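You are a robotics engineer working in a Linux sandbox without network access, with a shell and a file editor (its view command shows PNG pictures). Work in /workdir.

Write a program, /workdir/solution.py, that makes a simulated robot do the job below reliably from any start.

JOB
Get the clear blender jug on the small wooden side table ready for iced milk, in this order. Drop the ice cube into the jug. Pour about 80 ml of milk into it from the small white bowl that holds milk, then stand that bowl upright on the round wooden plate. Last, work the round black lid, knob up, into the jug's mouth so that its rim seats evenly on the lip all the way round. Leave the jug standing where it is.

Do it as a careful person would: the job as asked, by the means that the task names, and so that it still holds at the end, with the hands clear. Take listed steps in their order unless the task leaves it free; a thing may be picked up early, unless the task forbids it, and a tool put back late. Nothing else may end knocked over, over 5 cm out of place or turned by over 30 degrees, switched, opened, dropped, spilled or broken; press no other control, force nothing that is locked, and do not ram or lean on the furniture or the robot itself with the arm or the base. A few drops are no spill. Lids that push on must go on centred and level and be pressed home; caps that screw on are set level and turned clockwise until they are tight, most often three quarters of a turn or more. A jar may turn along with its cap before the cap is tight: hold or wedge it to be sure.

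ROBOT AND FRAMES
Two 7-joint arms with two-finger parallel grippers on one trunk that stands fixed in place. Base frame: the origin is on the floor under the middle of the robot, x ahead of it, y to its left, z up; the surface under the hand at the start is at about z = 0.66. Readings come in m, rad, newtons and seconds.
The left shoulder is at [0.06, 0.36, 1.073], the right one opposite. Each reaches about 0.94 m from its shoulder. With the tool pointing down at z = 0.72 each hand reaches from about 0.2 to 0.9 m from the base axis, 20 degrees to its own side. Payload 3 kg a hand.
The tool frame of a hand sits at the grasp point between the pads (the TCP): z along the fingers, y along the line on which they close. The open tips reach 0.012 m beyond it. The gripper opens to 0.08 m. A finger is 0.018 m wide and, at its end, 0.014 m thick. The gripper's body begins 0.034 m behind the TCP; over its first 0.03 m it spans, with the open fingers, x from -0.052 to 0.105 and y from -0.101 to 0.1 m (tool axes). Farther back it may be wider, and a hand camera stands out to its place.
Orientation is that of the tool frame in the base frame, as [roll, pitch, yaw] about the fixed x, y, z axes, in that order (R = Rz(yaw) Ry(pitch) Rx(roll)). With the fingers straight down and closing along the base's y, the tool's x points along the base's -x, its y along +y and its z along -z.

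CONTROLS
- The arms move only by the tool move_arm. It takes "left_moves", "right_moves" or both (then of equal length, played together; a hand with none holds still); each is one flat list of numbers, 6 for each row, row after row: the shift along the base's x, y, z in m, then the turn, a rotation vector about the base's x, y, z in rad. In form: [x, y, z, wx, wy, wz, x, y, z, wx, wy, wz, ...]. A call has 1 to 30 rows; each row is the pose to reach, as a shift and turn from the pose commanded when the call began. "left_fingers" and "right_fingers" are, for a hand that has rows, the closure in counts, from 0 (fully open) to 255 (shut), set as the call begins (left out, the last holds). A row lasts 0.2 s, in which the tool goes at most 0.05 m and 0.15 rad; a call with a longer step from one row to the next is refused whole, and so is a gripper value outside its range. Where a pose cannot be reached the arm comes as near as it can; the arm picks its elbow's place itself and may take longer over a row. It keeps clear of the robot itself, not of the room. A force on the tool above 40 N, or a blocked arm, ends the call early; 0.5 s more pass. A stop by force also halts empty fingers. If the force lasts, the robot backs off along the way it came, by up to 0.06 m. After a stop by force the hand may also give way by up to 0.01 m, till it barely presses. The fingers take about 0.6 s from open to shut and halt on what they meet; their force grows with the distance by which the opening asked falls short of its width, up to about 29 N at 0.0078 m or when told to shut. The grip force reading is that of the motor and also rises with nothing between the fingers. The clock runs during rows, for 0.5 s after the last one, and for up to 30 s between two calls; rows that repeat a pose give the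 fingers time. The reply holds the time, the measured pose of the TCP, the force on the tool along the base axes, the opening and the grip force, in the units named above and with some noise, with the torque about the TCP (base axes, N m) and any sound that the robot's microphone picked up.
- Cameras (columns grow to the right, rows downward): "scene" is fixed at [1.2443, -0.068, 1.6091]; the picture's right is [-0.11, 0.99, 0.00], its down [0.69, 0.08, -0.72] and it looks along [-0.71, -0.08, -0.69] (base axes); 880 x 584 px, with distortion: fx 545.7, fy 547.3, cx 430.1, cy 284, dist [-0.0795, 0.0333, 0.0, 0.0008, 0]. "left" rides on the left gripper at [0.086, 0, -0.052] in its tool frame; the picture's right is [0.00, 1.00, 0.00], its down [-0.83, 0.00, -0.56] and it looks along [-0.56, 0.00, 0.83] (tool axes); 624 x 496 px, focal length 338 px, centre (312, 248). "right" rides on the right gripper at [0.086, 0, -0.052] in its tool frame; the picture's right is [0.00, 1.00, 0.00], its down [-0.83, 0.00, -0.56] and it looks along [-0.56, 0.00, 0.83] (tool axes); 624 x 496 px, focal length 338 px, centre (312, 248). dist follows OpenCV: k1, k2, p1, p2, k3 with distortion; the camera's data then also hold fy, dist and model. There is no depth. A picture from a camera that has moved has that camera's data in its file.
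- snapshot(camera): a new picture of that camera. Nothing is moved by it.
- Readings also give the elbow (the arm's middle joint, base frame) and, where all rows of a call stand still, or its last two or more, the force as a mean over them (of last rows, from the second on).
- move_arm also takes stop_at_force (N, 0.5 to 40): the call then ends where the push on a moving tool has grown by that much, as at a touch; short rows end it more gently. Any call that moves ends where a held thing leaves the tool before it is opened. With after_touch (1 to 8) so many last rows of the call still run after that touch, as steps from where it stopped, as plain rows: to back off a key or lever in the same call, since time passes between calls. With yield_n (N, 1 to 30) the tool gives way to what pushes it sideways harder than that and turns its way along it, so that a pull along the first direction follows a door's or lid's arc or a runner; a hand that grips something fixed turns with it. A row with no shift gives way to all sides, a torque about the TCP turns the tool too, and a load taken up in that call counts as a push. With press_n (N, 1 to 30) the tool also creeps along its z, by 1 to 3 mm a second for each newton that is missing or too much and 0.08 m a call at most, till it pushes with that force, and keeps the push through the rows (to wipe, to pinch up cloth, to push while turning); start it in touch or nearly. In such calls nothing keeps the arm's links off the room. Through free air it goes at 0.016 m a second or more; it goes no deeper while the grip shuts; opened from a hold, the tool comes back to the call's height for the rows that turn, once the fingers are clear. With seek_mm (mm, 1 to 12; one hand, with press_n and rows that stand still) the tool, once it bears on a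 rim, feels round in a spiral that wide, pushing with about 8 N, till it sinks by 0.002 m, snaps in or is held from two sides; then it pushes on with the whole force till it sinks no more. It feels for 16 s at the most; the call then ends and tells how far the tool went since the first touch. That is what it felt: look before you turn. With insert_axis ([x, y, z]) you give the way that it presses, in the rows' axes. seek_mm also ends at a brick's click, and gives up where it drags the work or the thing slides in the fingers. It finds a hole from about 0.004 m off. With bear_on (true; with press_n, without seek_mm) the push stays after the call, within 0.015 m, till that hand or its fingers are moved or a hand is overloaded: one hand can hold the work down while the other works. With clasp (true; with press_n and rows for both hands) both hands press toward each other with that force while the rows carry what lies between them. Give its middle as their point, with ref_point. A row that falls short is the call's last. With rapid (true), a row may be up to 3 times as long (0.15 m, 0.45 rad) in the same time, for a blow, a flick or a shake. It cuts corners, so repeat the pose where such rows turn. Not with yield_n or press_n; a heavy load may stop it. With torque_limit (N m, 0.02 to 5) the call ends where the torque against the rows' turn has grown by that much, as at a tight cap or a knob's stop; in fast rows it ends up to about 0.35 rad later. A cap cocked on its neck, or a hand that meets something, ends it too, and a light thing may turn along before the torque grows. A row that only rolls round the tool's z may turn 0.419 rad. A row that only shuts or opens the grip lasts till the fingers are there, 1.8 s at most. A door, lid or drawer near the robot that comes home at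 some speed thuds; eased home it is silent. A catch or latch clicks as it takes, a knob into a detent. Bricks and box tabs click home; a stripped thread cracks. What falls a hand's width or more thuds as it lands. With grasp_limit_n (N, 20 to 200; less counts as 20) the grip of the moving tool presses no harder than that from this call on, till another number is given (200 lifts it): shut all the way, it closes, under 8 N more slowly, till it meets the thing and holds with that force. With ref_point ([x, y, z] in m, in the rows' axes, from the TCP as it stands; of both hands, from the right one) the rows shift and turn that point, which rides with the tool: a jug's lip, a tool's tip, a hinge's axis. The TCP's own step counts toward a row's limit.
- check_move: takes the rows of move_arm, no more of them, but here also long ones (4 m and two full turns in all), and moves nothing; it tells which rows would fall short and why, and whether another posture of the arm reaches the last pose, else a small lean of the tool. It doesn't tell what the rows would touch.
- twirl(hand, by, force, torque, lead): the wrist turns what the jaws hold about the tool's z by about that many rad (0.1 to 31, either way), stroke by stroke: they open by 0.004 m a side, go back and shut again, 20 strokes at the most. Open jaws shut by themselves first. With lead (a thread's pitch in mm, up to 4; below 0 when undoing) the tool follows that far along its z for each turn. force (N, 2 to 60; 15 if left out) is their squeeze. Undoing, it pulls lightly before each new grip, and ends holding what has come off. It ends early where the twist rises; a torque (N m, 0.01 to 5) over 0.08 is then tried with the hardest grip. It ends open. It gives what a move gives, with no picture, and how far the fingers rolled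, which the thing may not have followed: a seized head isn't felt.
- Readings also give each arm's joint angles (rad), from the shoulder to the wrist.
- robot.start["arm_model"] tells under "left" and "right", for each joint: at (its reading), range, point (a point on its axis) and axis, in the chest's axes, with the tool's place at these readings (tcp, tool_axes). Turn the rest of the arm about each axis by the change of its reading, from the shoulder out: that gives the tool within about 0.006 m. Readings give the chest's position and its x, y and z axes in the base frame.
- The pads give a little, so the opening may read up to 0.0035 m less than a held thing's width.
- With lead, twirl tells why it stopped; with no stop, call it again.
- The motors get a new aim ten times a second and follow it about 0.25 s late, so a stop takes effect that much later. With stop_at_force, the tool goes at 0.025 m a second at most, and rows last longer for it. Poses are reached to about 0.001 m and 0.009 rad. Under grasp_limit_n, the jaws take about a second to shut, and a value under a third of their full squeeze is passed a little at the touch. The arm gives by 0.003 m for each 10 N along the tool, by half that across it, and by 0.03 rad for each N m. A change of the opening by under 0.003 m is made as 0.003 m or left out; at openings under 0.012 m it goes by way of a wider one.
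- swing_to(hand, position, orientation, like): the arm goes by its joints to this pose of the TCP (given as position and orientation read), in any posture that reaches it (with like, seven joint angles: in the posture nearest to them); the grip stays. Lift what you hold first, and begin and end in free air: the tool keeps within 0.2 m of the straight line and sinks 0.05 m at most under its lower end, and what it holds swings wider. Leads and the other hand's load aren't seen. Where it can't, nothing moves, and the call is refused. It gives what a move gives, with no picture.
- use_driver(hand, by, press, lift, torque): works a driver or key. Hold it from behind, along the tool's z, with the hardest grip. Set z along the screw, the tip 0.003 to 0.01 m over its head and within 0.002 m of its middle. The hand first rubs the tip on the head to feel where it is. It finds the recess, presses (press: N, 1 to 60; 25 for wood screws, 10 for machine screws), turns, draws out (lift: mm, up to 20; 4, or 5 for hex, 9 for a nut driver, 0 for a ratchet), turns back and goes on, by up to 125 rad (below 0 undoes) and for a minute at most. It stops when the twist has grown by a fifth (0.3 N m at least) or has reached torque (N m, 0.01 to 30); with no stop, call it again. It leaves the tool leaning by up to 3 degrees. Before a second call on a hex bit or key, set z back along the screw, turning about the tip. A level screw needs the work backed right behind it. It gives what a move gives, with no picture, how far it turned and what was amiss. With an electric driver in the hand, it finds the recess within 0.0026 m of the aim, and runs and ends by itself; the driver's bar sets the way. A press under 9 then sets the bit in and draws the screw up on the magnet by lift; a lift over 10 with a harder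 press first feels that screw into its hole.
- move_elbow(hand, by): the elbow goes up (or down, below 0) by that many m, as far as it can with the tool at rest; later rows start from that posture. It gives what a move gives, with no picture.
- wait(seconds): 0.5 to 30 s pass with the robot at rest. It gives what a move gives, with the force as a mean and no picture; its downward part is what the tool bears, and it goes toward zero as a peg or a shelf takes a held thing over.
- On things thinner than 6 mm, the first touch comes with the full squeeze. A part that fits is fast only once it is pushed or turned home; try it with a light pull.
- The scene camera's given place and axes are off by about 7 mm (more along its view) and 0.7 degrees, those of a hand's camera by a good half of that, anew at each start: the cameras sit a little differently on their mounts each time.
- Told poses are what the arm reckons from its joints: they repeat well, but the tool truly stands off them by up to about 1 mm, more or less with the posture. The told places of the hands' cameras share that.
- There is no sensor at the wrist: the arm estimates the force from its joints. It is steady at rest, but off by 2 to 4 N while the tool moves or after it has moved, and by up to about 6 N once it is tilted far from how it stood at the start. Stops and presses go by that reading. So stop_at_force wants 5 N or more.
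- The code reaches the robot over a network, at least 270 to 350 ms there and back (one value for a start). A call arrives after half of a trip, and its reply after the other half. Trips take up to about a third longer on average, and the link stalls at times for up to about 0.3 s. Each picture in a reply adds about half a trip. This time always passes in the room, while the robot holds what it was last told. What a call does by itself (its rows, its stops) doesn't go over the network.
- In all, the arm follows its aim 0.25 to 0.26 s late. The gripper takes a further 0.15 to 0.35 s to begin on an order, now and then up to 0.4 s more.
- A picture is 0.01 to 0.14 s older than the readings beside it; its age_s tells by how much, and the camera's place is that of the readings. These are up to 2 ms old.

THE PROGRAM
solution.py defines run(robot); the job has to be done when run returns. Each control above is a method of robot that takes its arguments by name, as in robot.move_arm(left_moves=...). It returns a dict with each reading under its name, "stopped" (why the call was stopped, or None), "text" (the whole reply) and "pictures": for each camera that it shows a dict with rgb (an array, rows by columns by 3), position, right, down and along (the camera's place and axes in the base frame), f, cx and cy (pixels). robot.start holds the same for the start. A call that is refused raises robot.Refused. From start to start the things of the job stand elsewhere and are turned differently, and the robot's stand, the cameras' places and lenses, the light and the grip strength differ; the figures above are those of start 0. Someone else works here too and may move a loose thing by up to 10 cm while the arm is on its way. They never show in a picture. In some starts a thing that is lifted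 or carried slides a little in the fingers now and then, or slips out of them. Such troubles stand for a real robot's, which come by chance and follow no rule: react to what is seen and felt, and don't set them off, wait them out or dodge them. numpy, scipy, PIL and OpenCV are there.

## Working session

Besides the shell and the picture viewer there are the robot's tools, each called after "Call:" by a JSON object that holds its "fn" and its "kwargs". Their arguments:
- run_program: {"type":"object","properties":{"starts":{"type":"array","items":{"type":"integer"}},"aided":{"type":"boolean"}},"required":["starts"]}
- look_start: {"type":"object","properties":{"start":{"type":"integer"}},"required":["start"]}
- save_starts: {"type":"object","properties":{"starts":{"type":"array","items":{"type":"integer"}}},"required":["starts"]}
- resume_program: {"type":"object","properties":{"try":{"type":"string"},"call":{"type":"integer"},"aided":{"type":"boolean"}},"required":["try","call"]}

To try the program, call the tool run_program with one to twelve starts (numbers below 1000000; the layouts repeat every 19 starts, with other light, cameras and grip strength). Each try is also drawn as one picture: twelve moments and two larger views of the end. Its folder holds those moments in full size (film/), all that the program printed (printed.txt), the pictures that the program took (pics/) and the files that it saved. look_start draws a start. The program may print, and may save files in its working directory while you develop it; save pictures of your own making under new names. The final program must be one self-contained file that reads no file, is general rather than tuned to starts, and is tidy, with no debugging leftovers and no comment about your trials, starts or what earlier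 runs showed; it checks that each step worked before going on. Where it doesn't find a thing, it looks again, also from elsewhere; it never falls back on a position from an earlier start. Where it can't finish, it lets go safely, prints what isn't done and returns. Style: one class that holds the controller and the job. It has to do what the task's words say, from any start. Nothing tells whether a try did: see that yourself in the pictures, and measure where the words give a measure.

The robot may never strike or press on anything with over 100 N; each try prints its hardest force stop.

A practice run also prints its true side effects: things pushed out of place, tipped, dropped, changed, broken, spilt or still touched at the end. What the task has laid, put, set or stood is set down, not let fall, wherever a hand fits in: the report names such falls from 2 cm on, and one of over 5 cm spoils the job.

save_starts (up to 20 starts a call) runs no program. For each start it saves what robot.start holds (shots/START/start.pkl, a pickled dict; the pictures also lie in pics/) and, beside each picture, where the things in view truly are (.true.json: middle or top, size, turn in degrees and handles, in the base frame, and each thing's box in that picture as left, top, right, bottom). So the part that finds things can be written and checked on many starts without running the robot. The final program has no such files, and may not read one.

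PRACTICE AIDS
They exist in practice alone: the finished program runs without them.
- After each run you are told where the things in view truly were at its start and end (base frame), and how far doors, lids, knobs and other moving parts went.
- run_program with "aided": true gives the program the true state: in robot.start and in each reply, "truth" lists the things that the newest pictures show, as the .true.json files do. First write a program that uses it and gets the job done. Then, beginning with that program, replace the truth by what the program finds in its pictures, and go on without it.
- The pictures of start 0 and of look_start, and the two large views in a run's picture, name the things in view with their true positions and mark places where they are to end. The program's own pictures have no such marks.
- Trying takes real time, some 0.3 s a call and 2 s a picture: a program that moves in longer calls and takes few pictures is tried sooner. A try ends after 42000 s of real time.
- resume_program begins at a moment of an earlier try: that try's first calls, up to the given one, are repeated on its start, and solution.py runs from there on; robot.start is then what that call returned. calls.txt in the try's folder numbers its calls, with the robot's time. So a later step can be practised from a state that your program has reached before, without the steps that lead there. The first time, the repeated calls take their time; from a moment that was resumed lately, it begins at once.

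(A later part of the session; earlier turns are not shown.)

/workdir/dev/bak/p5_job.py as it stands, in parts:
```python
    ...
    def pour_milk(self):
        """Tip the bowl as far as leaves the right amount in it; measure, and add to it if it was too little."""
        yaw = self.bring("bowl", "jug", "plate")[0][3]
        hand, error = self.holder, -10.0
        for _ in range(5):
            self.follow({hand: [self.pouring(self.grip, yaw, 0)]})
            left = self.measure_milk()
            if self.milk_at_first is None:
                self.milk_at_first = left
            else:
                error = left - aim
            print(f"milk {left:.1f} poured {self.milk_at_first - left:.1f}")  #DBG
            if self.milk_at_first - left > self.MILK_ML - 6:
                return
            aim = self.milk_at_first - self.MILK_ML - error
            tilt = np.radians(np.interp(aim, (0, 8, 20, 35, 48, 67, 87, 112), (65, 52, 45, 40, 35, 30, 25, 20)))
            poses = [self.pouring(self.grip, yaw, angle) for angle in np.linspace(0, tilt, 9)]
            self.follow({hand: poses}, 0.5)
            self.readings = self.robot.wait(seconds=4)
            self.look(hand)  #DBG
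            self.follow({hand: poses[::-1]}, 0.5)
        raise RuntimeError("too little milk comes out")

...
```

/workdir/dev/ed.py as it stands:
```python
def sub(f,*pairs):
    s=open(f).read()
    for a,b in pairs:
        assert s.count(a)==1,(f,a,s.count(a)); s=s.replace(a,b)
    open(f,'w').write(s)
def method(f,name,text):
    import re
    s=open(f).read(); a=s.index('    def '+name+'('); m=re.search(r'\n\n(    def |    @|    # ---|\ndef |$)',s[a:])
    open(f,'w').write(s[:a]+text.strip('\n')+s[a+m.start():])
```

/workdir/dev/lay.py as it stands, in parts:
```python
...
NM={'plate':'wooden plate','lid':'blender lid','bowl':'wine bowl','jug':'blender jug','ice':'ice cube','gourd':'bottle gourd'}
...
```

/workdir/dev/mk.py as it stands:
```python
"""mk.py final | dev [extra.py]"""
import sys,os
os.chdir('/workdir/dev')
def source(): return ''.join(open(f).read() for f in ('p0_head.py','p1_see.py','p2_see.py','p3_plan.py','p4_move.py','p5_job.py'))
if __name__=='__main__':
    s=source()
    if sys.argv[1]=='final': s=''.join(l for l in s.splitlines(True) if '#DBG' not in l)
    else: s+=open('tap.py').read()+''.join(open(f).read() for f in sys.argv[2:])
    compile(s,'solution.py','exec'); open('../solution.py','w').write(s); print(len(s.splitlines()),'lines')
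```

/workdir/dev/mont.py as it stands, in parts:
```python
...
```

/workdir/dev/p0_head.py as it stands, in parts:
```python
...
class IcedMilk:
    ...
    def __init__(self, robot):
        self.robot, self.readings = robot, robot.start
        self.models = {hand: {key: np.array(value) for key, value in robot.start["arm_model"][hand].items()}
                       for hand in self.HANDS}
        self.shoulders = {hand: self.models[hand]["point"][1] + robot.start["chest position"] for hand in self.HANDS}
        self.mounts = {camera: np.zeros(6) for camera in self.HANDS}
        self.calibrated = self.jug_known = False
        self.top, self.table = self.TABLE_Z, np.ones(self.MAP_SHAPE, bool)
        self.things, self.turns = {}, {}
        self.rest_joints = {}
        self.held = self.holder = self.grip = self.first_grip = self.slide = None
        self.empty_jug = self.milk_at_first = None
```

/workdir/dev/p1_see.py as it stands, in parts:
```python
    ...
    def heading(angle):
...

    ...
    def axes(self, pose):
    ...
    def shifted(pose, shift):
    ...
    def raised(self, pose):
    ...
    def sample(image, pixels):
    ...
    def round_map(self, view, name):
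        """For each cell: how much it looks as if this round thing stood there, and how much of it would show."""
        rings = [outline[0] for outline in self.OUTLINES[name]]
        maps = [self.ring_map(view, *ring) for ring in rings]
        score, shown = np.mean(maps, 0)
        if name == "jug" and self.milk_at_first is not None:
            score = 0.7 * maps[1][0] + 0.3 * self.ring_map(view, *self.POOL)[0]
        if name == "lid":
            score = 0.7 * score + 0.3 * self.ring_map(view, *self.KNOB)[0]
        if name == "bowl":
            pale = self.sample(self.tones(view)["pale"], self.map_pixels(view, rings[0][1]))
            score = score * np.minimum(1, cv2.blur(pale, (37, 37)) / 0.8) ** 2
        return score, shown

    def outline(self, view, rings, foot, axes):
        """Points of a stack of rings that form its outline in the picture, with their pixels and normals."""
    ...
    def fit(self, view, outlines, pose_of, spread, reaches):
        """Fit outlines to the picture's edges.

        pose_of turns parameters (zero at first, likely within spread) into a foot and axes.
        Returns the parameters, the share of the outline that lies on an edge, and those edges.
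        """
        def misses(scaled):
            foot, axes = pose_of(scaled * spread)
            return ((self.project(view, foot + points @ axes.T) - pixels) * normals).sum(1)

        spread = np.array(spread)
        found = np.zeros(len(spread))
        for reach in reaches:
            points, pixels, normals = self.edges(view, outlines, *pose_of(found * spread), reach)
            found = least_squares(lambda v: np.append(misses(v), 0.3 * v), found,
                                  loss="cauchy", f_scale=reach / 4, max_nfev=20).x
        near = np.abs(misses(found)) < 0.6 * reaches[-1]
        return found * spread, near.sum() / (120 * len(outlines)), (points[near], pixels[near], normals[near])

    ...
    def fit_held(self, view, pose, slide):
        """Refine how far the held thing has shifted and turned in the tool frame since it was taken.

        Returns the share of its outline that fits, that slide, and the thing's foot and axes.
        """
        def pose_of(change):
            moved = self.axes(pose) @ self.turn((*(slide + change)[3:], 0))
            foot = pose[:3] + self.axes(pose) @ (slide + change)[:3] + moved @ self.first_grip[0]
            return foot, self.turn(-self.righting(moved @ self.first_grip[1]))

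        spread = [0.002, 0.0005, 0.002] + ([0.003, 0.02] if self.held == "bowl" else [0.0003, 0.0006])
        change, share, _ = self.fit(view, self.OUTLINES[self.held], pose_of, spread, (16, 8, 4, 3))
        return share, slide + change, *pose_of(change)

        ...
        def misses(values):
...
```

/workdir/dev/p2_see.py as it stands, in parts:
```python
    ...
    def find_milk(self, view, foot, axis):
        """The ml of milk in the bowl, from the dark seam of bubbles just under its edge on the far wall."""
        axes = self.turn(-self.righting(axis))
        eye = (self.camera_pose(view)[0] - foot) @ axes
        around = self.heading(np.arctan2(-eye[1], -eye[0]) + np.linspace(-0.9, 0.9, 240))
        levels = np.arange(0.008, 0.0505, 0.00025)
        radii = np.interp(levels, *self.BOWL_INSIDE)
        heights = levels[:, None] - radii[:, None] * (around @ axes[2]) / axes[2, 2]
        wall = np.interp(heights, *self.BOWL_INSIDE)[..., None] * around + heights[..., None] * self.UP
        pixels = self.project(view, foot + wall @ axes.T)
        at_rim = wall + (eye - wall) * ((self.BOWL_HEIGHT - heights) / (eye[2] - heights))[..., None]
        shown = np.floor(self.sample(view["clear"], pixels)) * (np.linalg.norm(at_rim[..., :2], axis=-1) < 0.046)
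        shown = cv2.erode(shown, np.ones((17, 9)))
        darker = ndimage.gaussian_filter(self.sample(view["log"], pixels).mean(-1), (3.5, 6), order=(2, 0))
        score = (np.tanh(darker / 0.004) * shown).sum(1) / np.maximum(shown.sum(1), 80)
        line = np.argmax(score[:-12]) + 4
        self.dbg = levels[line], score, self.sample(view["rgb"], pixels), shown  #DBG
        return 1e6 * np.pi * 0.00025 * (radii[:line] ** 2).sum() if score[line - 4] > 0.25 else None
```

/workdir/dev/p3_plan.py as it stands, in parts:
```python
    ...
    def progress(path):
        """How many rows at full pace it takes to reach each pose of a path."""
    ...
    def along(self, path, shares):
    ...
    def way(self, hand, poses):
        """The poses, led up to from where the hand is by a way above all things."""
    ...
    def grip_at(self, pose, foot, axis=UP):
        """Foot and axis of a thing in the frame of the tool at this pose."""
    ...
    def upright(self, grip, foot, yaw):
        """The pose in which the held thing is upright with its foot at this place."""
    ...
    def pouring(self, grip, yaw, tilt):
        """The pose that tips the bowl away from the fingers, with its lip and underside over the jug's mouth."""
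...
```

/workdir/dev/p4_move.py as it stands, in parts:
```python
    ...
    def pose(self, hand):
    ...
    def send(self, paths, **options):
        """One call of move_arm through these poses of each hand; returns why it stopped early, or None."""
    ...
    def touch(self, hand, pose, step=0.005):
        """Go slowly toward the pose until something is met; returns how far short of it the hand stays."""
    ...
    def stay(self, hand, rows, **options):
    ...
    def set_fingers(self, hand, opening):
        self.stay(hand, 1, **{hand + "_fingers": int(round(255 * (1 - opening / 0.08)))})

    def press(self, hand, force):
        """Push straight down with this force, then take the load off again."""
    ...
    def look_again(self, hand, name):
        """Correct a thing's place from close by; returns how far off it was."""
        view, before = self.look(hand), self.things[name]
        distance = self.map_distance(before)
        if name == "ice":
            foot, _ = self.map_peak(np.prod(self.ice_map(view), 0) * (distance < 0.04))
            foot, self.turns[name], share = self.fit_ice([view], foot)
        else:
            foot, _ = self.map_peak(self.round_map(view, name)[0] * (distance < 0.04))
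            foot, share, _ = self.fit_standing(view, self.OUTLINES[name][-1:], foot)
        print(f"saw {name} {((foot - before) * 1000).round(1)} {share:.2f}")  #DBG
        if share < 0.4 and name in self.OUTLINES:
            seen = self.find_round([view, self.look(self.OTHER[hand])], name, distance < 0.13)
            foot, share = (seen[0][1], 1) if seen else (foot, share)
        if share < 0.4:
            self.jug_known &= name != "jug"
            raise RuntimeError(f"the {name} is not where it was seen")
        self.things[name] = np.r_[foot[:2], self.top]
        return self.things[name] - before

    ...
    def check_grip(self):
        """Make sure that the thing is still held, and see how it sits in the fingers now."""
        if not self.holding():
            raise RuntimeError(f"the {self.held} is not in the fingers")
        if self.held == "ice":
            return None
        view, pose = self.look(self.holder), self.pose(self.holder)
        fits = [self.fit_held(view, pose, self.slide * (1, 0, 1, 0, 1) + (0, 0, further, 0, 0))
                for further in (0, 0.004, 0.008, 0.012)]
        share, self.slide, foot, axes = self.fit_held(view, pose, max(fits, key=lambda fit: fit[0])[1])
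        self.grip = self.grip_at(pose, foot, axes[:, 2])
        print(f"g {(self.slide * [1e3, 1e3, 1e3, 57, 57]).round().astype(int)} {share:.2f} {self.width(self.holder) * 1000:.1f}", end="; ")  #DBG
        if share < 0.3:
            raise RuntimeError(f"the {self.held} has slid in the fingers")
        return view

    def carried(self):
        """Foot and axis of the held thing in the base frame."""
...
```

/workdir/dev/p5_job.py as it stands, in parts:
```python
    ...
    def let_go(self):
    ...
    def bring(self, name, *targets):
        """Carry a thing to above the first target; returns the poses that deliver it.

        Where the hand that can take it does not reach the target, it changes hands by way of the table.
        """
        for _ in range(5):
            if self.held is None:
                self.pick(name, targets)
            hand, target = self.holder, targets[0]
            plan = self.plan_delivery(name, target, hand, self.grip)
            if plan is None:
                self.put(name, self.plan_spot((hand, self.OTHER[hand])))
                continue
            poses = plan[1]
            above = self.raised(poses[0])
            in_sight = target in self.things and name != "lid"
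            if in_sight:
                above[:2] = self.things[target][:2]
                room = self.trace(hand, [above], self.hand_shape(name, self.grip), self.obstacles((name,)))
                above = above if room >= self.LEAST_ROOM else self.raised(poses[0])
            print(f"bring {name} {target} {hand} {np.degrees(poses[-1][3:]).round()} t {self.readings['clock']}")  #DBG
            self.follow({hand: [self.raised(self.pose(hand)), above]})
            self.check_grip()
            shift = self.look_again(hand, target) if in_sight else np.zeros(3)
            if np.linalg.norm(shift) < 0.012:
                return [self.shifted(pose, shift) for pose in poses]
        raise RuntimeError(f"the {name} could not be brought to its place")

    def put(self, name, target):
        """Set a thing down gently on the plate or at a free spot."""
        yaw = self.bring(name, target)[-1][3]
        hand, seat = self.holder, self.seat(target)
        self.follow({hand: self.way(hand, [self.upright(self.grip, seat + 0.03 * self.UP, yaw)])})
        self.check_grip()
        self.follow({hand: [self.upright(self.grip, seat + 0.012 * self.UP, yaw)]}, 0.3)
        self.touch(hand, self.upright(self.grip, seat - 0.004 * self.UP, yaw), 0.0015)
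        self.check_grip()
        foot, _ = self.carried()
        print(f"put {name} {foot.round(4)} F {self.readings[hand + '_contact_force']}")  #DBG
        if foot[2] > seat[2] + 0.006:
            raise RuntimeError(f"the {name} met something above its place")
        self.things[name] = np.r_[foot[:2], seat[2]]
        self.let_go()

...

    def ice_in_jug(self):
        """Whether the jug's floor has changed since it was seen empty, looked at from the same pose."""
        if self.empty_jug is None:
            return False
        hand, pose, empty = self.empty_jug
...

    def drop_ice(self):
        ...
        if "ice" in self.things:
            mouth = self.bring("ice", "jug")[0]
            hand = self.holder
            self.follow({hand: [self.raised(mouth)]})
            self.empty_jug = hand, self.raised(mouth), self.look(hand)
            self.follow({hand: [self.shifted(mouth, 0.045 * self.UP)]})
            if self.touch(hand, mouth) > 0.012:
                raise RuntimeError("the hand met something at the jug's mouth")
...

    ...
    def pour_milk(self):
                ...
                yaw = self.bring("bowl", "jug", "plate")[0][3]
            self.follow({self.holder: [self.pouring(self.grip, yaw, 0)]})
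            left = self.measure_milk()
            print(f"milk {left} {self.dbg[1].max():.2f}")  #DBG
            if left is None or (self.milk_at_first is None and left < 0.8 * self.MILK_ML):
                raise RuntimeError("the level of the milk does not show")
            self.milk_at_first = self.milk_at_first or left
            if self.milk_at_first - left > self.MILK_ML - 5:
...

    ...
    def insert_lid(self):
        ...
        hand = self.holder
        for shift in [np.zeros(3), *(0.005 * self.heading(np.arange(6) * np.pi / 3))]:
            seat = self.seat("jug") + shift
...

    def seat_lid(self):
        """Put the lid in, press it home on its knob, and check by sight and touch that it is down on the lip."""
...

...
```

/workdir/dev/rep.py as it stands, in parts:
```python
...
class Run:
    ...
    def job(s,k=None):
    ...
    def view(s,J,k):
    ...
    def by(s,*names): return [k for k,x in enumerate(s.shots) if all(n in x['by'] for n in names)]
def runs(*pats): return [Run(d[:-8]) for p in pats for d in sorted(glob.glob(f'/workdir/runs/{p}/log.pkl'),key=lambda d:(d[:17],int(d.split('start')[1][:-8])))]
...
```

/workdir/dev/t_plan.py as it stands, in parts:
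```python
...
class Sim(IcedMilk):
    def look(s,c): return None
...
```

View /workdir/v/a.png

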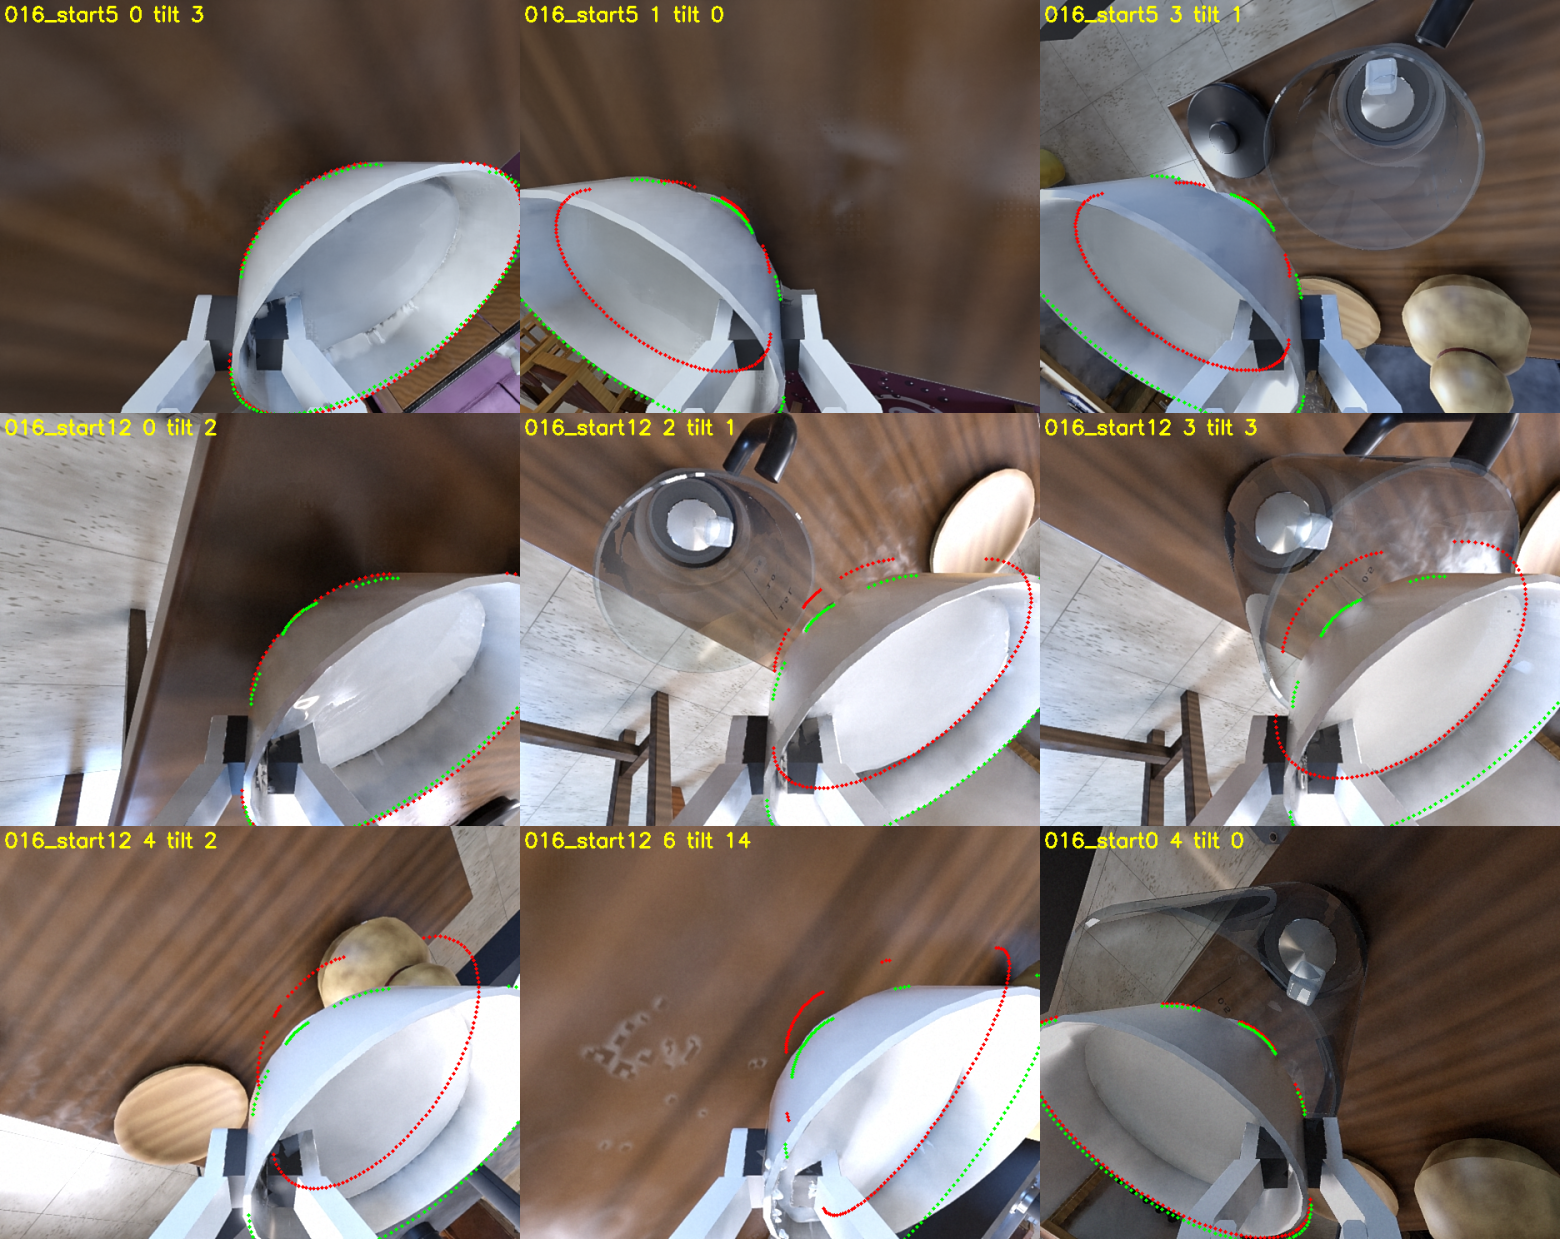

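```bash
cd /workdir/dev && python3 - <<'E'
from ed import *
sub('p1_see.py',('''        spread = np.array(spread)
        found = np.zeros(len(spread))
''','''        def costs(scaled):
            far = misses(scaled) / (reach / 4)
            return np.append(reach / 4 * np.sign(far) * np.sqrt(np.log1p(far ** 2)), 0.3 * scaled)

        spread = np.array(spread)
        found = np.zeros(len(spread))
'''),('''            found = least_squares(lambda v: np.append(misses(v), 0.3 * v), found,
                                  loss="cauchy", f_scale=reach / 4, max_nfev=20).x
''','''            found = least_squares(costs, found, max_nfev=20).x
'''),('''        Returns the share of its outline that fits, that slide''','''        Returns the share of its visible outline that fits, that slide'''),
('''        return share, slide + change, *pose_of(change)''','''        shown = self.sample(view["clear"], self.outline(view, *self.OUTLINES[self.held], *pose_of(change))[1]).mean()
        return share / max(shown, 0.4), slide + change, *pose_of(change)'''))
E
cat > t_h2.py <<'E'
from rep import *
import builtins
print=lambda *a,**k:0
for R in runs(*sys.argv[1].split(',')):
  for name in sys.argv[2].split(','):
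    E=[];fg=None;S=[];M=[]
    for k in R.by('check_grip'):
        J=R.job(k)
        if J.held!=name: continue
        if fg is None or not np.allclose(fg,J.first_grip[0]): fg,slide=J.first_grip[0],np.zeros(5)
        J.slide=slide; v=R.view(J,k); J.look=lambda c:v; F=[]; fh=J.fit_held
        J.fit_held=lambda *a:(F.append(fh(*a)),F[-1])[1]
        try: J.check_grip()
        except RuntimeError as e: builtins.print(e)
        slide=J.slide; t=R.shots[k]['T'][NM[name]]; f,a=J.carried(); c=f+a*t['size'][2]/2
        E.append(np.r_[(c-t['centre'])@J.axes(J.pose(J.holder))*1e3,np.degrees(np.arccos(min(1,a[2])))-t['tilt']]); S.append(F[-1][0]); M.append(F[-1][0]-max([0]+[x[0] for x in F if np.linalg.norm((x[1]-slide)[:3])>0.005]))
    if E: E=np.array(E); builtins.print(R.d[-11:],name,len(E),'mean',E.mean(0).round(1),'max',np.abs(E).max(0).round(1),'share %.2f margin %.2f'%(min(S),min(M)))
E
time python3 t_h2.py "016*" bowl,lid
```

```text
g [-1  0  1  0  0] 0.99 6.4; g [1 2 0 0 0] 0.97 2.9; g [ 2  2 -1  0  0] 0.97 2.9; g [2 2 0 0 0] 0.98 2.9; g [1 1 0 0 0] 0.96 2.9; g [ 2  2 -1  0  0] 0.94 2.9; g [2 1 0 0 0] 0.95 2.9; g [2 2 0 0 0] 0.98 2.9; g [1 1 0 0 0] 0.95 2.9; g [ 2  2 -1  0  0] 0.95 2.9; g [2 2 0 0 0] 0.95 2.9; g [0 1 1 1 0] 1.00 2.9; g [0 1 1 1 0] 1.00 2.9; g [ 0  1  2  1 -1] 1.00 2.9; g [0 1 0 1 0] 0.99 2.9; g [0 1 1 1 0] 1.00 2.9; /016_start0 bowl 16 mean [ 0.1  0.3  1.2 -0.1] max [1.9 1.2 3.3 1.2] share 0.94 margin 0.19
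g [ 0  1 -1  0  0] 0.97 51.2; g [ 0  1 -1  0  0] 1.00 51.2; g [ 0  1 -1  0  0] 0.98 50.9; g [0 0 0 0 0] 0.95 50.9; /016_start0 lid 4 mean [-1.4 -0.   0.6  0.2] max [1.8 0.6 0.7 0.5] share 0.95 margin 0.48
g [ 8  1  0  0 -4] 0.97 3.0; g [ 8  0  0  0 -4] 0.98 3.0; g [ 8  0  3  1 -5] 0.99 3.0; g [ 8  0  0  0 -4] 0.98 3.0; g [ 9  1  0  0 -4] 0.93 2.7; g [ 9  0  0  0 -4] 0.97 2.7; g [ 8  0  0  0 -4] 0.96 2.7; g [ 8  0  0  0 -4] 0.97 2.7; g [ 8  0  1  1 -4] 0.97 2.7; /016_start1 bowl 9 mean [-0.2  0.3  0.9  0.2] max [1.2 1.  2.8 1.1] share 0.93 margin 0.40
g [ 0  0 -1  0  0] 0.83 51.3; g [0 0 0 0 0] 0.84 51.3; g [0 0 0 0 0] 0.78 51.3; g [ 1  0 -1  0  0] 0.85 51.3; /016_start1 lid 4 mean [-0.6  0.2 -0.2 -0.2] max [0.9 0.4 0.6 0.9] share 0.78 margin 0.29
g [-1  1  1  0  1] 0.94 6.4; g [ 0  1  1  1 -1] 0.95 2.9; g [1 2 2 1 0] 0.94 2.9; g [ 0  1  8  1 -1] 0.98 2.9; g [ 0  1  8  1 -1] 0.99 2.9; g [ 1  1  8  1 -1] 0.95 2.9; g [ 0  1  9  1 -1] 0.98 2.9; g [ 1  1  8  1 -1] 0.99 2.9; g [ 0  1  8  1 -1] 1.00 2.9; g [ 1  1  8  1 -1] 1.00 2.9; g [ 0 -1 -1 -1  0] 1.00 2.9; g [ 0 -1  0 -1 -1] 0.99 2.9; g [ 0  0  0 -1 -1] 1.00 2.9; g [ 0  0  0 -1  0] 1.00 2.9; g [ 0 -1  0 -1  0] 1.00 2.9; /016_start2 bowl 15 mean [-0.2  0.2  1.2 -0.3] max [0.9 1.2 2.2 1. ] share 0.94 margin 0.41
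g [-1  0 -1  0  0] 0.98 50.6; g [ 0  0 -1  0  0] 1.00 50.9; g [ 0  0  0  0 -1] 0.87 50.2; g [ 0  0  0  0 -1] 0.94 50.2; /016_start2 lid 4 mean [-0.3  0.1 -0.2 -0.2] max [0.6 0.5 1.2 0.8] share 0.87 margin 0.41
g [ 4  0  1  0 -3] 0.96 4.9; g [ 1  1 -2  0  1] 0.98 2.9; g [ 1  0 -2  0  0] 0.96 2.9; g [ 1  0 -3  0  1] 0.96 2.9; g [ 1  0 -2  0  0] 0.98 2.9; g [ 1  0 -2  0  1] 1.00 2.9; g [ 1  1 -2  0  1] 1.00 2.9; g [ 1  1 -3  0  1] 1.00 2.9; g [ 0 -2 -1  0  0] 0.94 2.9; g [ 0 -2 -1  0  0] 0.93 2.9; g [-1 -2  0  0  0] 0.91 2.9; g [ 0 -2  0  0  0] 0.94 2.9; g [-1 -2  0  0  0] 0.95 2.9; g [-1 -2  0  0  0] 0.91 2.9; g [-1 -2  0  0  0] 0.96 2.9; g [-1 -2  0  0  0] 0.97 2.9; g [-1 -2  0 -1  0] 0.95 2.9; /016_start5 bowl 17 mean [ 0.6 -0.3 -0.5 -0.1] max [1.7 1.3 1.8 0.9] share 0.91 margin 0.12
g [ 0  0 -1  0  0] 0.70 50.0; g [ 0  1 -1  0  0] 0.80 50.0; g [ 0  0 -1  0 -1] 0.83 50.0; g [ 0  0 -1  0 -1] 0.81 50.0; g [ 0  0  0  0 -1] 0.80 50.0; g [ 0  0  6  0 -1] 0.98 49.8; g [ 0  0  5  0 -1] 0.97 49.8; g [ 0  0  6  0 -1] 0.98 49.8; g [ 0  0  5  0 -1] 0.95 49.8; g [ 0  0  6  0 -2] 0.96 49.8; g [ 0  0  6  0 -2] 1.00 49.8; g [ 0  0  5  0 -2] 0.97 49.8; g [ 0  0  5  0 -2] 0.99 49.8; g [ 0 -1 -1  0  0] 0.87 50.0; g [ 0  0 -1  0  0] 0.87 50.0; g [ 0 -1  6  0  0] 0.97 49.8; g [ 0 -1  7  0  0] 1.00 49.8; g [ 0  0  7  0 -1] 0.97 49.8; g [ 0  0  7  0 -1] 0.97 49.8; g [ 0  0  6  0 -1] 0.95 49.8; g [ 0  0  6  0 -1] 0.93 49.8; g [ 0  0  6  0 -1] 0.99 49.8; g [ 0  0  6  0 -2] 0.95 49.8; g [ 1 -1  7  0 -2] 0.99 49.8; g [ 1  0  6  0 -2] 0.97 49.8; g [ 0  0  6  0 -2] 0.96 49.8; g [ 0  0 -1  0  0] 0.87 50.0; g [-1 -1 -1  0  0] 0.87 50.0; g [ 0 -1  0  0 -1] 0.81 50.0; g [ 0 -1  0  0 -1] 0.82 50.0; g [ 0 -1  0  0 -1] 0.79 50.0; g [-1 -1 -1  0 -1] 0.91 50.0; g [ 0 -1 -1  0 -1] 0.85 50.0; g [ 0 -1  0  0 -1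] 0.88 50.0; g [ 0  0 -1  0 -1] 0.86 50.0; g [ 1 -1 -1  0 -1] 0.88 50.0; g [ 0 -1 -1  0 -1] 0.85 50.0; g [ 0  0  2  0 -2] 0.90 49.8; g [ 0 -1  2  0 -2] 0.83 49.8; g [ 0  0 -2  0  0] 0.96 50.9; g [ 0  0 -2  0 -1] 0.94 50.9; g [ 1  1 -2  0 -1] 0.84 50.9; g [ 0  0 -2  0 -1] 0.90 50.9; g [ 0  0 -2  0 -1] 0.86 50.5; g [ 1  0 -1  0 -1] 0.87 50.5; g [ 0  0 -2  0 -2] 0.85 50.5; g [ 0  0 -1  0 -2] 0.77 50.3; g [ 0  0 -2  0 -2] 0.86 50.3; g [ 0  0 -1  0 -2] 0.77 50.3; g [ 0  0 -1  0 -2] 0.75 50.3; g [ 0  0 -1  0 -2] 0.87 50.3; g [ 0  0 -1  0 -3] 0.89 50.3; g [ 0  1 -2  0  0] 0.99 50.3; g [ 0  2 -2  0 -1] 0.94 50.3; /016_start5 lid 54 mean [-0.5 -0.2 -0.1  0.1] max [1.8 1.1 1.3 1. ] share 0.70 margin 0.20
g [ 1  0 -1  0  0] 0.96 6.4; g [ 3  2  0  1 -1] 0.93 2.9; g [ 2  2  0  1 -1] 0.90 2.9; g [ 3  2  0  0 -1] 0.94 2.9; g [ 3  2  0  0 -1] 0.92 2.9; g [ 3  2  0  0 -1] 0.95 2.9; g [ 3  2  0  0 -1] 0.94 2.9; g [ 3  2  0  1 -1] 0.93 2.9; g [ 3  2  0  1 -1] 0.88 2.9; g [ 2  1  2  2 -2] 0.93 2.9; g [ 0 -1 -1  0  0] 0.98 2.9; g [ 0 -1 -1  0  0] 0.96 2.9; g [ 1 -1 -2  0  1] 0.96 2.9; g [ 1 -1 -1  0  0] 0.95 2.9; g [ 0 -1 -1  0  0] 0.95 2.9; /016_start9 bowl 15 mean [ 0.7 -0.1 -0.9  0.3] max [2.1 1.9 2.4 1.3] share 0.88 margin 0.21
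g [-1  0 -1  0  0] 0.96 50.6; g [-1  0 -1  0  0] 0.95 50.6; g [ 0  0 -1  0  0] 0.79 50.6; g [ 0  0 -1  0  0] 0.81 50.6; /016_start9 lid 4 mean [ 0.2 -0.3 -1.   0.4] max [0.8 0.5 1.5 1.6] share 0.79 margin 0.24
g [ 6 -1  0 -1 -2] 0.96 2.9; g [ 6 -1 -1  0 -2] 0.93 2.9; g [ 6 -1 -1  0 -1] 0.96 2.9; g [ 6 -1 -1  0 -2] 0.89 2.9; g [ 6 -1 -2  0 -2] 0.98 2.9; g [ 5 -1  1 -1 -3] 0.95 2.9; g [ 6 -1  0 -1 -2] 0.96 2.9; 016_start12 bowl 7 mean [ 0.8 -0.9 -0.1 -0. ] max [1.6 1.2 1.4 1. ] share 0.89 margin 0.15
real	0m36.627s
user	0m35.062s
sys	0m0.183s
```

```bash
cd /workdir/dev && sed -i 's/^exec(compile(mk.source(),.src.,.exec.))/exec(compile("".join(l for l in mk.source().splitlines(True) if not ("#DBG" in l and "print(" in l)),"src","exec"))/' rep.py && python3 - <<'E'
from ed import *
sub('p4_move.py',('''        share, self.slide, foot, axes = self.fit_held(view, pose, max(fits, key=lambda fit: fit[0])[1])
''','''        best = max(fits, key=lambda fit: fit[0] - 8 * np.linalg.norm((fit[1] - self.slide)[:3]))
        share, slide, foot, axes = self.fit_held(view, pose, best[1])
        if share > 0.55:
            self.slide, self.grip = slide, self.grip_at(pose, foot, axes[:, 2])
'''),('''        self.grip = self.grip_at(pose, foot, axes[:, 2])
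        print''','''        print'''),('''        if share < 0.3:
            raise RuntimeError(f"the {self.held} has slid in the fingers")
''',''))
E
python3 t_m2.py "016*"; python3 - <<'E'
import cv2; im=cv2.imread('/workdir/v/a.png'); print(im.shape); cv2.imwrite('/workdir/v/a.png',cv2.resize(im,None,fx=.7,fy=.7,interpolation=cv2.INTER_AREA))
E
```

```text
(2380, 1950, 3)
```

View /workdir/v/a.png

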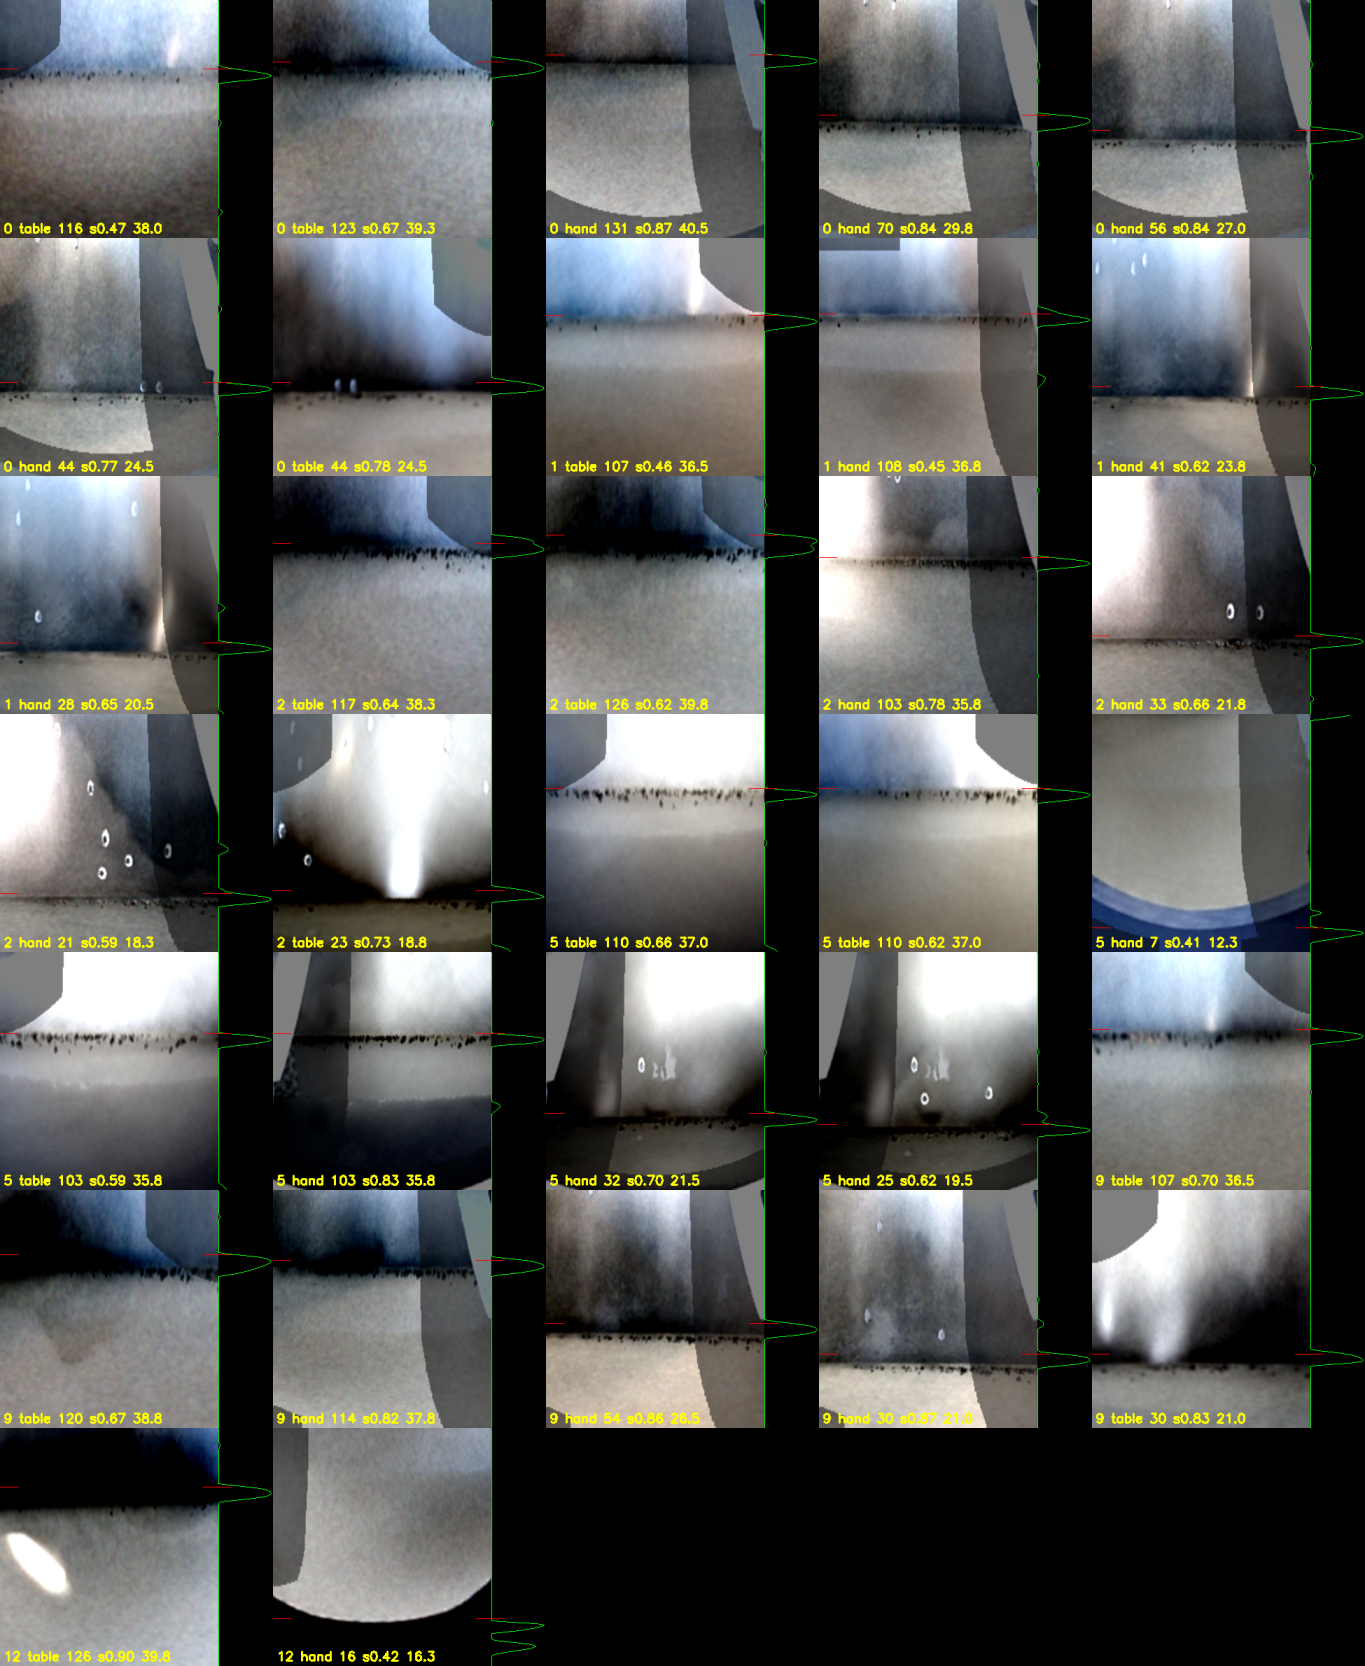

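```bash
cd /workdir/dev && python3 t_m2.py "015*" "016*" && python3 - <<'E'
import pickle,numpy as np,cv2
from scipy import ndimage
from mont import mont
D=pickle.load(open('milk.pkl','rb')); lv=np.arange(0.008,0.0505,0.00025)*1000; ims=[]
for d,k,(l,sc,im,sh) in sorted(D,key=lambda x:int(x[0].split('start')[1])):
    if l<0.033: continue
    g=np.log(im.astype('f')+10); ok=sh[105:125].min(0)>0; p=g[:,ok].mean(1); b=p.mean(1); w=p[:,0]-p[:,2]; i=np.argmax(sc[:-12])
    f=ndimage.gaussian_filter1d(b,1.5,order=2); j=i-8+np.argmax(f[i-8:i+8])
    tex=np.abs(g.mean(-1)-ndimage.gaussian_filter1d(g.mean(-1),4,axis=1))[:,ok].mean(1); t=i-14+np.argmax(ndimage.gaussian_filter1d(tex,1.5)[i-14:i+6])
    print(d[-11:],k,'ridge %.1f fine %.1f tex %.1f step %.2f'%(lv[i],lv[j],lv[t],b[i+6:i+12].mean()-b[i-12:i-6].mean()))
E
```

```text
Traceback (most recent call last):
  File "/workdir/dev/t_m2.py", line 25, in <module>
    ims.append(milkpic(J,'%s %s %.0f s%.2f'%(R.d.split('start')[1],tag,ml,J.dbg[1][:-12].max()))); D.append((R.d,k,J.dbg))
                         ~~~~~~~~~~~~~~~~~~^~~~~~~~~~~~~~~~~~~~~~~~~~~~~~~~~~~~~~~~~~~~~~~~~~~~
TypeError: must be real number, not NoneType
```

```bash
cd /workdir/dev && sed -i 's/tag,ml,J/tag,ml or -1,J/' t_m2.py && python3 t_m2.py "015*" "016*" && cat > t_m3.py <<'E'
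import pickle,numpy as np,cv2
from scipy import ndimage
from mont import mont
D=pickle.load(open('milk.pkl','rb')); lv=np.arange(0.008,0.0505,0.00025)*1000; ims=[]
for d,k,(l,sc,im,sh) in sorted(D,key=lambda x:int(x[0].split('start')[1])):
    if l<0.033: continue
    g=np.log(im.astype('f')+10); ok=sh[105:125].min(0)>0; p=g[:,ok].mean(1); b=p.mean(1); w=p[:,0]-p[:,2]; i=np.argmax(sc[:-12])
    f=ndimage.gaussian_filter1d(b,1.5,order=2); j=i-8+np.argmax(f[i-8:i+8])
    tex=np.abs(g.mean(-1)-ndimage.gaussian_filter1d(g.mean(-1),4,axis=1))[:,ok].mean(1); t=i-14+np.argmax(ndimage.gaussian_filter1d(tex,1.5)[i-14:i+6])
    print(d[-11:],k,'ridge %.1f fine %.1f tex %.1f step %.2f'%(lv[i],lv[j],lv[t],b[i+6:i+12].mean()-b[i-12:i-6].mean()))
E
python3 t_m3.py
```

```text
/015_start0 15 ridge 36.3 fine 36.5 tex 36.5 step -0.02
/015_start0 16 ridge 36.0 fine 36.5 tex 36.5 step 0.03
/015_start0 20 ridge 37.0 fine 37.3 tex 37.3 step -0.10
/016_start0 14 ridge 37.0 fine 37.0 tex 37.0 step -0.01
/016_start0 16 ridge 38.3 fine 37.5 tex 37.3 step -0.09
/016_start0 21 ridge 39.5 fine 39.5 tex 39.3 step -0.05
/016_start1 14 ridge 35.5 fine 35.5 tex 34.5 step 0.01
/016_start1 19 ridge 35.8 fine 35.8 tex 35.8 step -0.08
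/016_start2 14 ridge 37.3 fine 37.0 tex 36.8 step -0.26
/016_start2 16 ridge 38.8 fine 36.8 tex 36.8 step 0.02
/016_start2 21 ridge 34.8 fine 35.0 tex 35.0 step -0.11
/015_start5 15 ridge 35.0 fine 35.3 tex 35.3 step 0.07
/015_start5 16 ridge 35.0 fine 35.3 tex 35.3 step 0.07
/015_start5 17 ridge 34.8 fine 35.0 tex 34.8 step 0.09
/015_start5 18 ridge 34.8 fine 35.3 tex 35.0 step 0.07
/015_start5 22 ridge 36.3 fine 36.5 tex 36.5 step 0.02
/016_start5 14 ridge 36.0 fine 36.3 tex 36.3 step 0.07
/016_start5 16 ridge 36.0 fine 36.3 tex 36.0 step 0.02
/016_start5 31 ridge 34.8 fine 35.0 tex 35.0 step 0.07
/016_start5 36 ridge 34.8 fine 35.0 tex 34.8 step -0.00
/015_start9 15 ridge 35.0 fine 35.0 tex 34.8 step -0.03
/015_start9 16 ridge 35.0 fine 35.3 tex 35.0 step 0.01
/015_start9 20 ridge 35.3 fine 35.5 tex 35.3 step 0.02
/016_start9 14 ridge 35.5 fine 35.3 tex 35.3 step -0.01
/016_start9 16 ridge 37.8 fine 37.5 tex 35.8 step -0.02
/016_start9 21 ridge 36.8 fine 35.8 tex 35.8 step -0.19
015_start12 15 ridge 39.5 fine 39.5 tex 37.5 step -0.15
015_start12 19 ridge 34.0 fine 34.0 tex 32.8 step -0.19
016_start12 25 ridge 38.8 fine 38.8 tex 37.0 step -0.17
```

```bash
cd /workdir/dev && python3 - <<'E'
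from ed import *
s=open('p2_see.py').read(); a=s.index('        darker = ndimage')
s=s[:a]+'''        grey = self.sample(view["log"], pixels).mean(-1)
        darker = np.tanh(ndimage.gaussian_filter(grey, (3.5, 6), order=(2, 0)) / 0.004)
        specks = ndimage.gaussian_filter(np.clip(ndimage.gaussian_filter(grey, (0, 4)) - grey, 0, 0.04), (1.5, 0))
        darker, specks = ((layer * shown).sum(1) / np.maximum(shown.sum(1), 80) for layer in (darker, specks))
        seam = np.argmax(darker[:-12])
        level = levels[np.argmax(specks * np.exp(-((levels - levels[seam] + 0.0005) / 0.003) ** 2))] + 0.0012
        self.dbg = level, darker, self.sample(view["rgb"], pixels), shown  #DBG
        return 1e6 * np.pi * 0.00025 * (radii[levels < level] ** 2).sum() if darker[seam] > 0.25 else None

'''
open('p2_see.py','w').write(s)
sub('p0_head.py',('''        self.empty_jug = self.milk_at_first = None
''','''        self.empty_jug = self.milk_at_first = self.milk_on_table = None
'''))
method('p4_move.py','follow','''
    def follow(self, ways, pace=1.0):
        """Take the hands smoothly through their poses, and check that they arrive."""
        paths = {hand: [self.pose(hand), *poses] for hand, poses in ways.items()}
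        rows = max(self.progress(path)[-1] for path in paths.values()) * np.pi / 2 / pace
        legs = int(np.ceil(rows / (30 - 2 / pace)))
        ease = (1 - np.cos(np.linspace(0, np.pi, int(rows / legs + 2 / pace) + 1)[1:])) / 2
        for leg in range(legs):
            stopped = self.send({hand: self.along(path, (leg + ease) / legs) for hand, path in paths.items()})
            if stopped:
                raise RuntimeError(f"a move was stopped: {stopped}")
        for hand, path in paths.items():
            if np.linalg.norm(self.pose(hand)[:3] - path[-1][:3]) > 0.012:
                raise RuntimeError(f"the {hand} hand fell short of its pose")

    def carry(self, *poses):
        """Take the held thing through the poses, easing to a halt at each so that nothing sloshes."""
        for pose in poses:
            if self.progress([self.pose(self.holder), pose])[-1] > 0.03:
                self.follow({self.holder: [pose]}, 0.55 if self.held == "bowl" else 0.8)
''')
sub('p4_move.py',('''        self.stay(hand, 1, **{hand''','''        self.stay(hand, 1, grasp_limit_n=60, **{hand'''),
('''        self.things[name] = np.r_[foot[:2], self.top]
''','''        if name == "bowl":
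            self.milk_on_table = self.find_milk(view, foot, self.UP)
            print(f"on table {self.milk_on_table or 0:.0f} ml")  #DBG
        self.things[name] = np.r_[foot[:2], self.top]
'''))
sub('p5_job.py',
('self.follow({hand: [self.raised(self.pose(hand)), above]})','self.carry(self.raised(self.pose(hand)), above)'),
('self.follow({hand: self.way(hand, [self.upright(self.grip, seat + 0.03 * self.UP, yaw)])})','self.carry(*self.way(hand, [self.upright(self.grip, seat + 0.03 * self.UP, yaw)]))'),
('''            self.follow({hand: [self.raised(mouth)]})
            self.empty_jug = hand, self.raised(mouth), self.look(hand)
            self.follow({hand: [self.shifted(mouth, 0.045 * self.UP)]})
            if self.touch(hand, mouth) > 0.012:''','''            self.carry(self.raised(mouth), self.shifted(mouth, 0.045 * self.UP))
            if self.touch(self.holder, mouth) > 0.012:'''),
('''            mouth = self.bring("ice", "jug")[0]
            hand = self.holder
''','''            mouth = self.bring("ice", "jug")[0]
'''),
('self.follow({self.holder: [self.pouring(self.grip, yaw, 0)]})','self.carry(self.pouring(self.grip, yaw, 0))'),
('self.milk_at_first = self.milk_at_first or left','''if self.milk_at_first is None:
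                self.milk_at_first = left + 0.7 * np.clip((self.milk_on_table or left) - left, -20, 20)'''),
('print(f"milk {left} {self','print(f"milk {left or 0:.0f} aim {aim or 0:.0f} {self'),
('print(f"bring {name} {target} {hand}','print(f"bring {name} {target if isinstance(target, str) else np.round(target, 2)} {hand}'))
s=open('p5_job.py').read(); a=s.index('        for shift in [np.zeros(3), *(0.005'); b=s.index('    def seat_lid(')
s=s[:a]+'''        for shift in [np.zeros(3), *(0.004 * self.heading(np.arange(4) * np.pi / 2))]:
            seat = self.seat("jug") + shift
            self.carry(self.upright(self.grip, seat + 0.024 * self.UP, yaw))
            self.touch(hand, self.upright(self.grip, seat - 0.003 * self.UP, yaw), 0.001)
            self.check_grip()
            print(f"lid gap {self.carried()[0][2] - seat[2]:.4f} F {self.readings[hand + '_contact_force']}")  #DBG
            if self.carried()[0][2] < seat[2] + 0.0105:
                self.press(hand, 30)
                self.let_go()
                del self.things["lid"]
                return
            self.carry(self.upright(self.grip, seat + 0.024 * self.UP, yaw))
        raise RuntimeError("the lid does not go into the jug's mouth")

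'''+s[b:]
open('p5_job.py','w').write(s)
sub('t_plan.py',('''    def ice_in_jug''','''    def press(s,h,f): s.send({h:[s.shifted(s.pose(h),0.003*s.UP)]})
    def ice_in_jug'''))
E
python3 t_m2.py "015*" "016*" && python3 - <<'E'
import pickle
D=pickle.load(open('milk.pkl','rb')); last=None
for d,k,x in sorted(D,key=lambda x:int(x[0].split('start')[1])):
    if d!=last: print('\n',d[-11:],end=': '); last=d
    print('%.1f(%.2f)'%(x[0]*1000,x[1][:-12].max()),end=' ')
E
python3 t_plan.py "[0,12]"; python3 mk.py dev
```

```text
 /015_start0: 37.5(0.44) 37.5(0.51) 38.2(0.67) 19.5(0.62) 
 /016_start0: 38.0(0.47) 38.7(0.67) 40.5(0.87) 29.0(0.84) 25.7(0.84) 23.2(0.77) 25.0(0.78) 
 /016_start1: 36.7(0.46) 37.0(0.45) 23.0(0.62) 19.7(0.65) 
 /016_start2: 38.0(0.64) 38.5(0.62) 36.0(0.78) 21.5(0.66) 18.0(0.59) 17.7(0.73) 
 /015_start5: 36.2(0.62) 36.2(0.73) 36.0(0.69) 36.0(0.65) 37.5(0.84) 23.0(0.89) 20.2(0.20) 10.0(0.51) 
 /016_start5: 37.2(0.66) 37.2(0.62) 13.5(0.41) 36.0(0.59) 36.0(0.83) 21.2(0.70) 19.2(0.62) 
 /015_start9: 36.0(0.67) 36.0(0.79) 36.5(0.89) 15.0(0.76) 
 /016_start9: 36.5(0.70) 37.5(0.67) 37.0(0.82) 25.2(0.86) 19.7(0.87) 20.0(0.83) 
 015_start12: 39.2(0.88) 34.0(0.92) 9.2(0.43) 12.7(0.14) 9.2(0.21) 10.0(0.17) 
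 016_start12: 38.7(0.90) 17.0(0.42) 0 ^ice R [16 0 14] | ice jug R [45 0 0] | ^bowl L [-45 19 0] | bowl jug L [-90 -32 -0] | bowl [0.58 0.08] L [-112 19 0] | ^bowl R [ 22 -19 0] | bowl plate R [ 45 -19 -0] | ^lid R [22 0 0] | lid jug R [68 0 -0] T274 B84 sw1 near 0.39 cpu1.9
12 ^ice L [-45 0 0] | ice jug L [-68 0 -17] | ^bowl R [22 19 0] | bowl jug R [ 45 -32 -0] | bowl plate R [22 19 0] | ^lid L [-22 0 0] | lid [0.6 0.06] L [-45 -0 -0] | ^lid R [68 0 0] | lid jug R [45 -0 0] T276 B62 sw1 near 0.34 cpu1.9
1153 lines
```

```bash
cd /workdir/dev && python3 - <<'E'
from ed import *
sub('p4_move.py',('''        print(f"g {''','''        if share < 0.7 or self.slide[2] > 0.0035: print(f"g {'''),
('''        print(f"saw {''','''        if np.linalg.norm(foot - before) > 0.0025 or share < 0.65: print(f"saw {'''))
sub('p5_job.py',('''            print(f"bring ''','''            if name != "ice": print(f"bring '''))
E
python3 mk.py dev
```

```text
1153 lines
```

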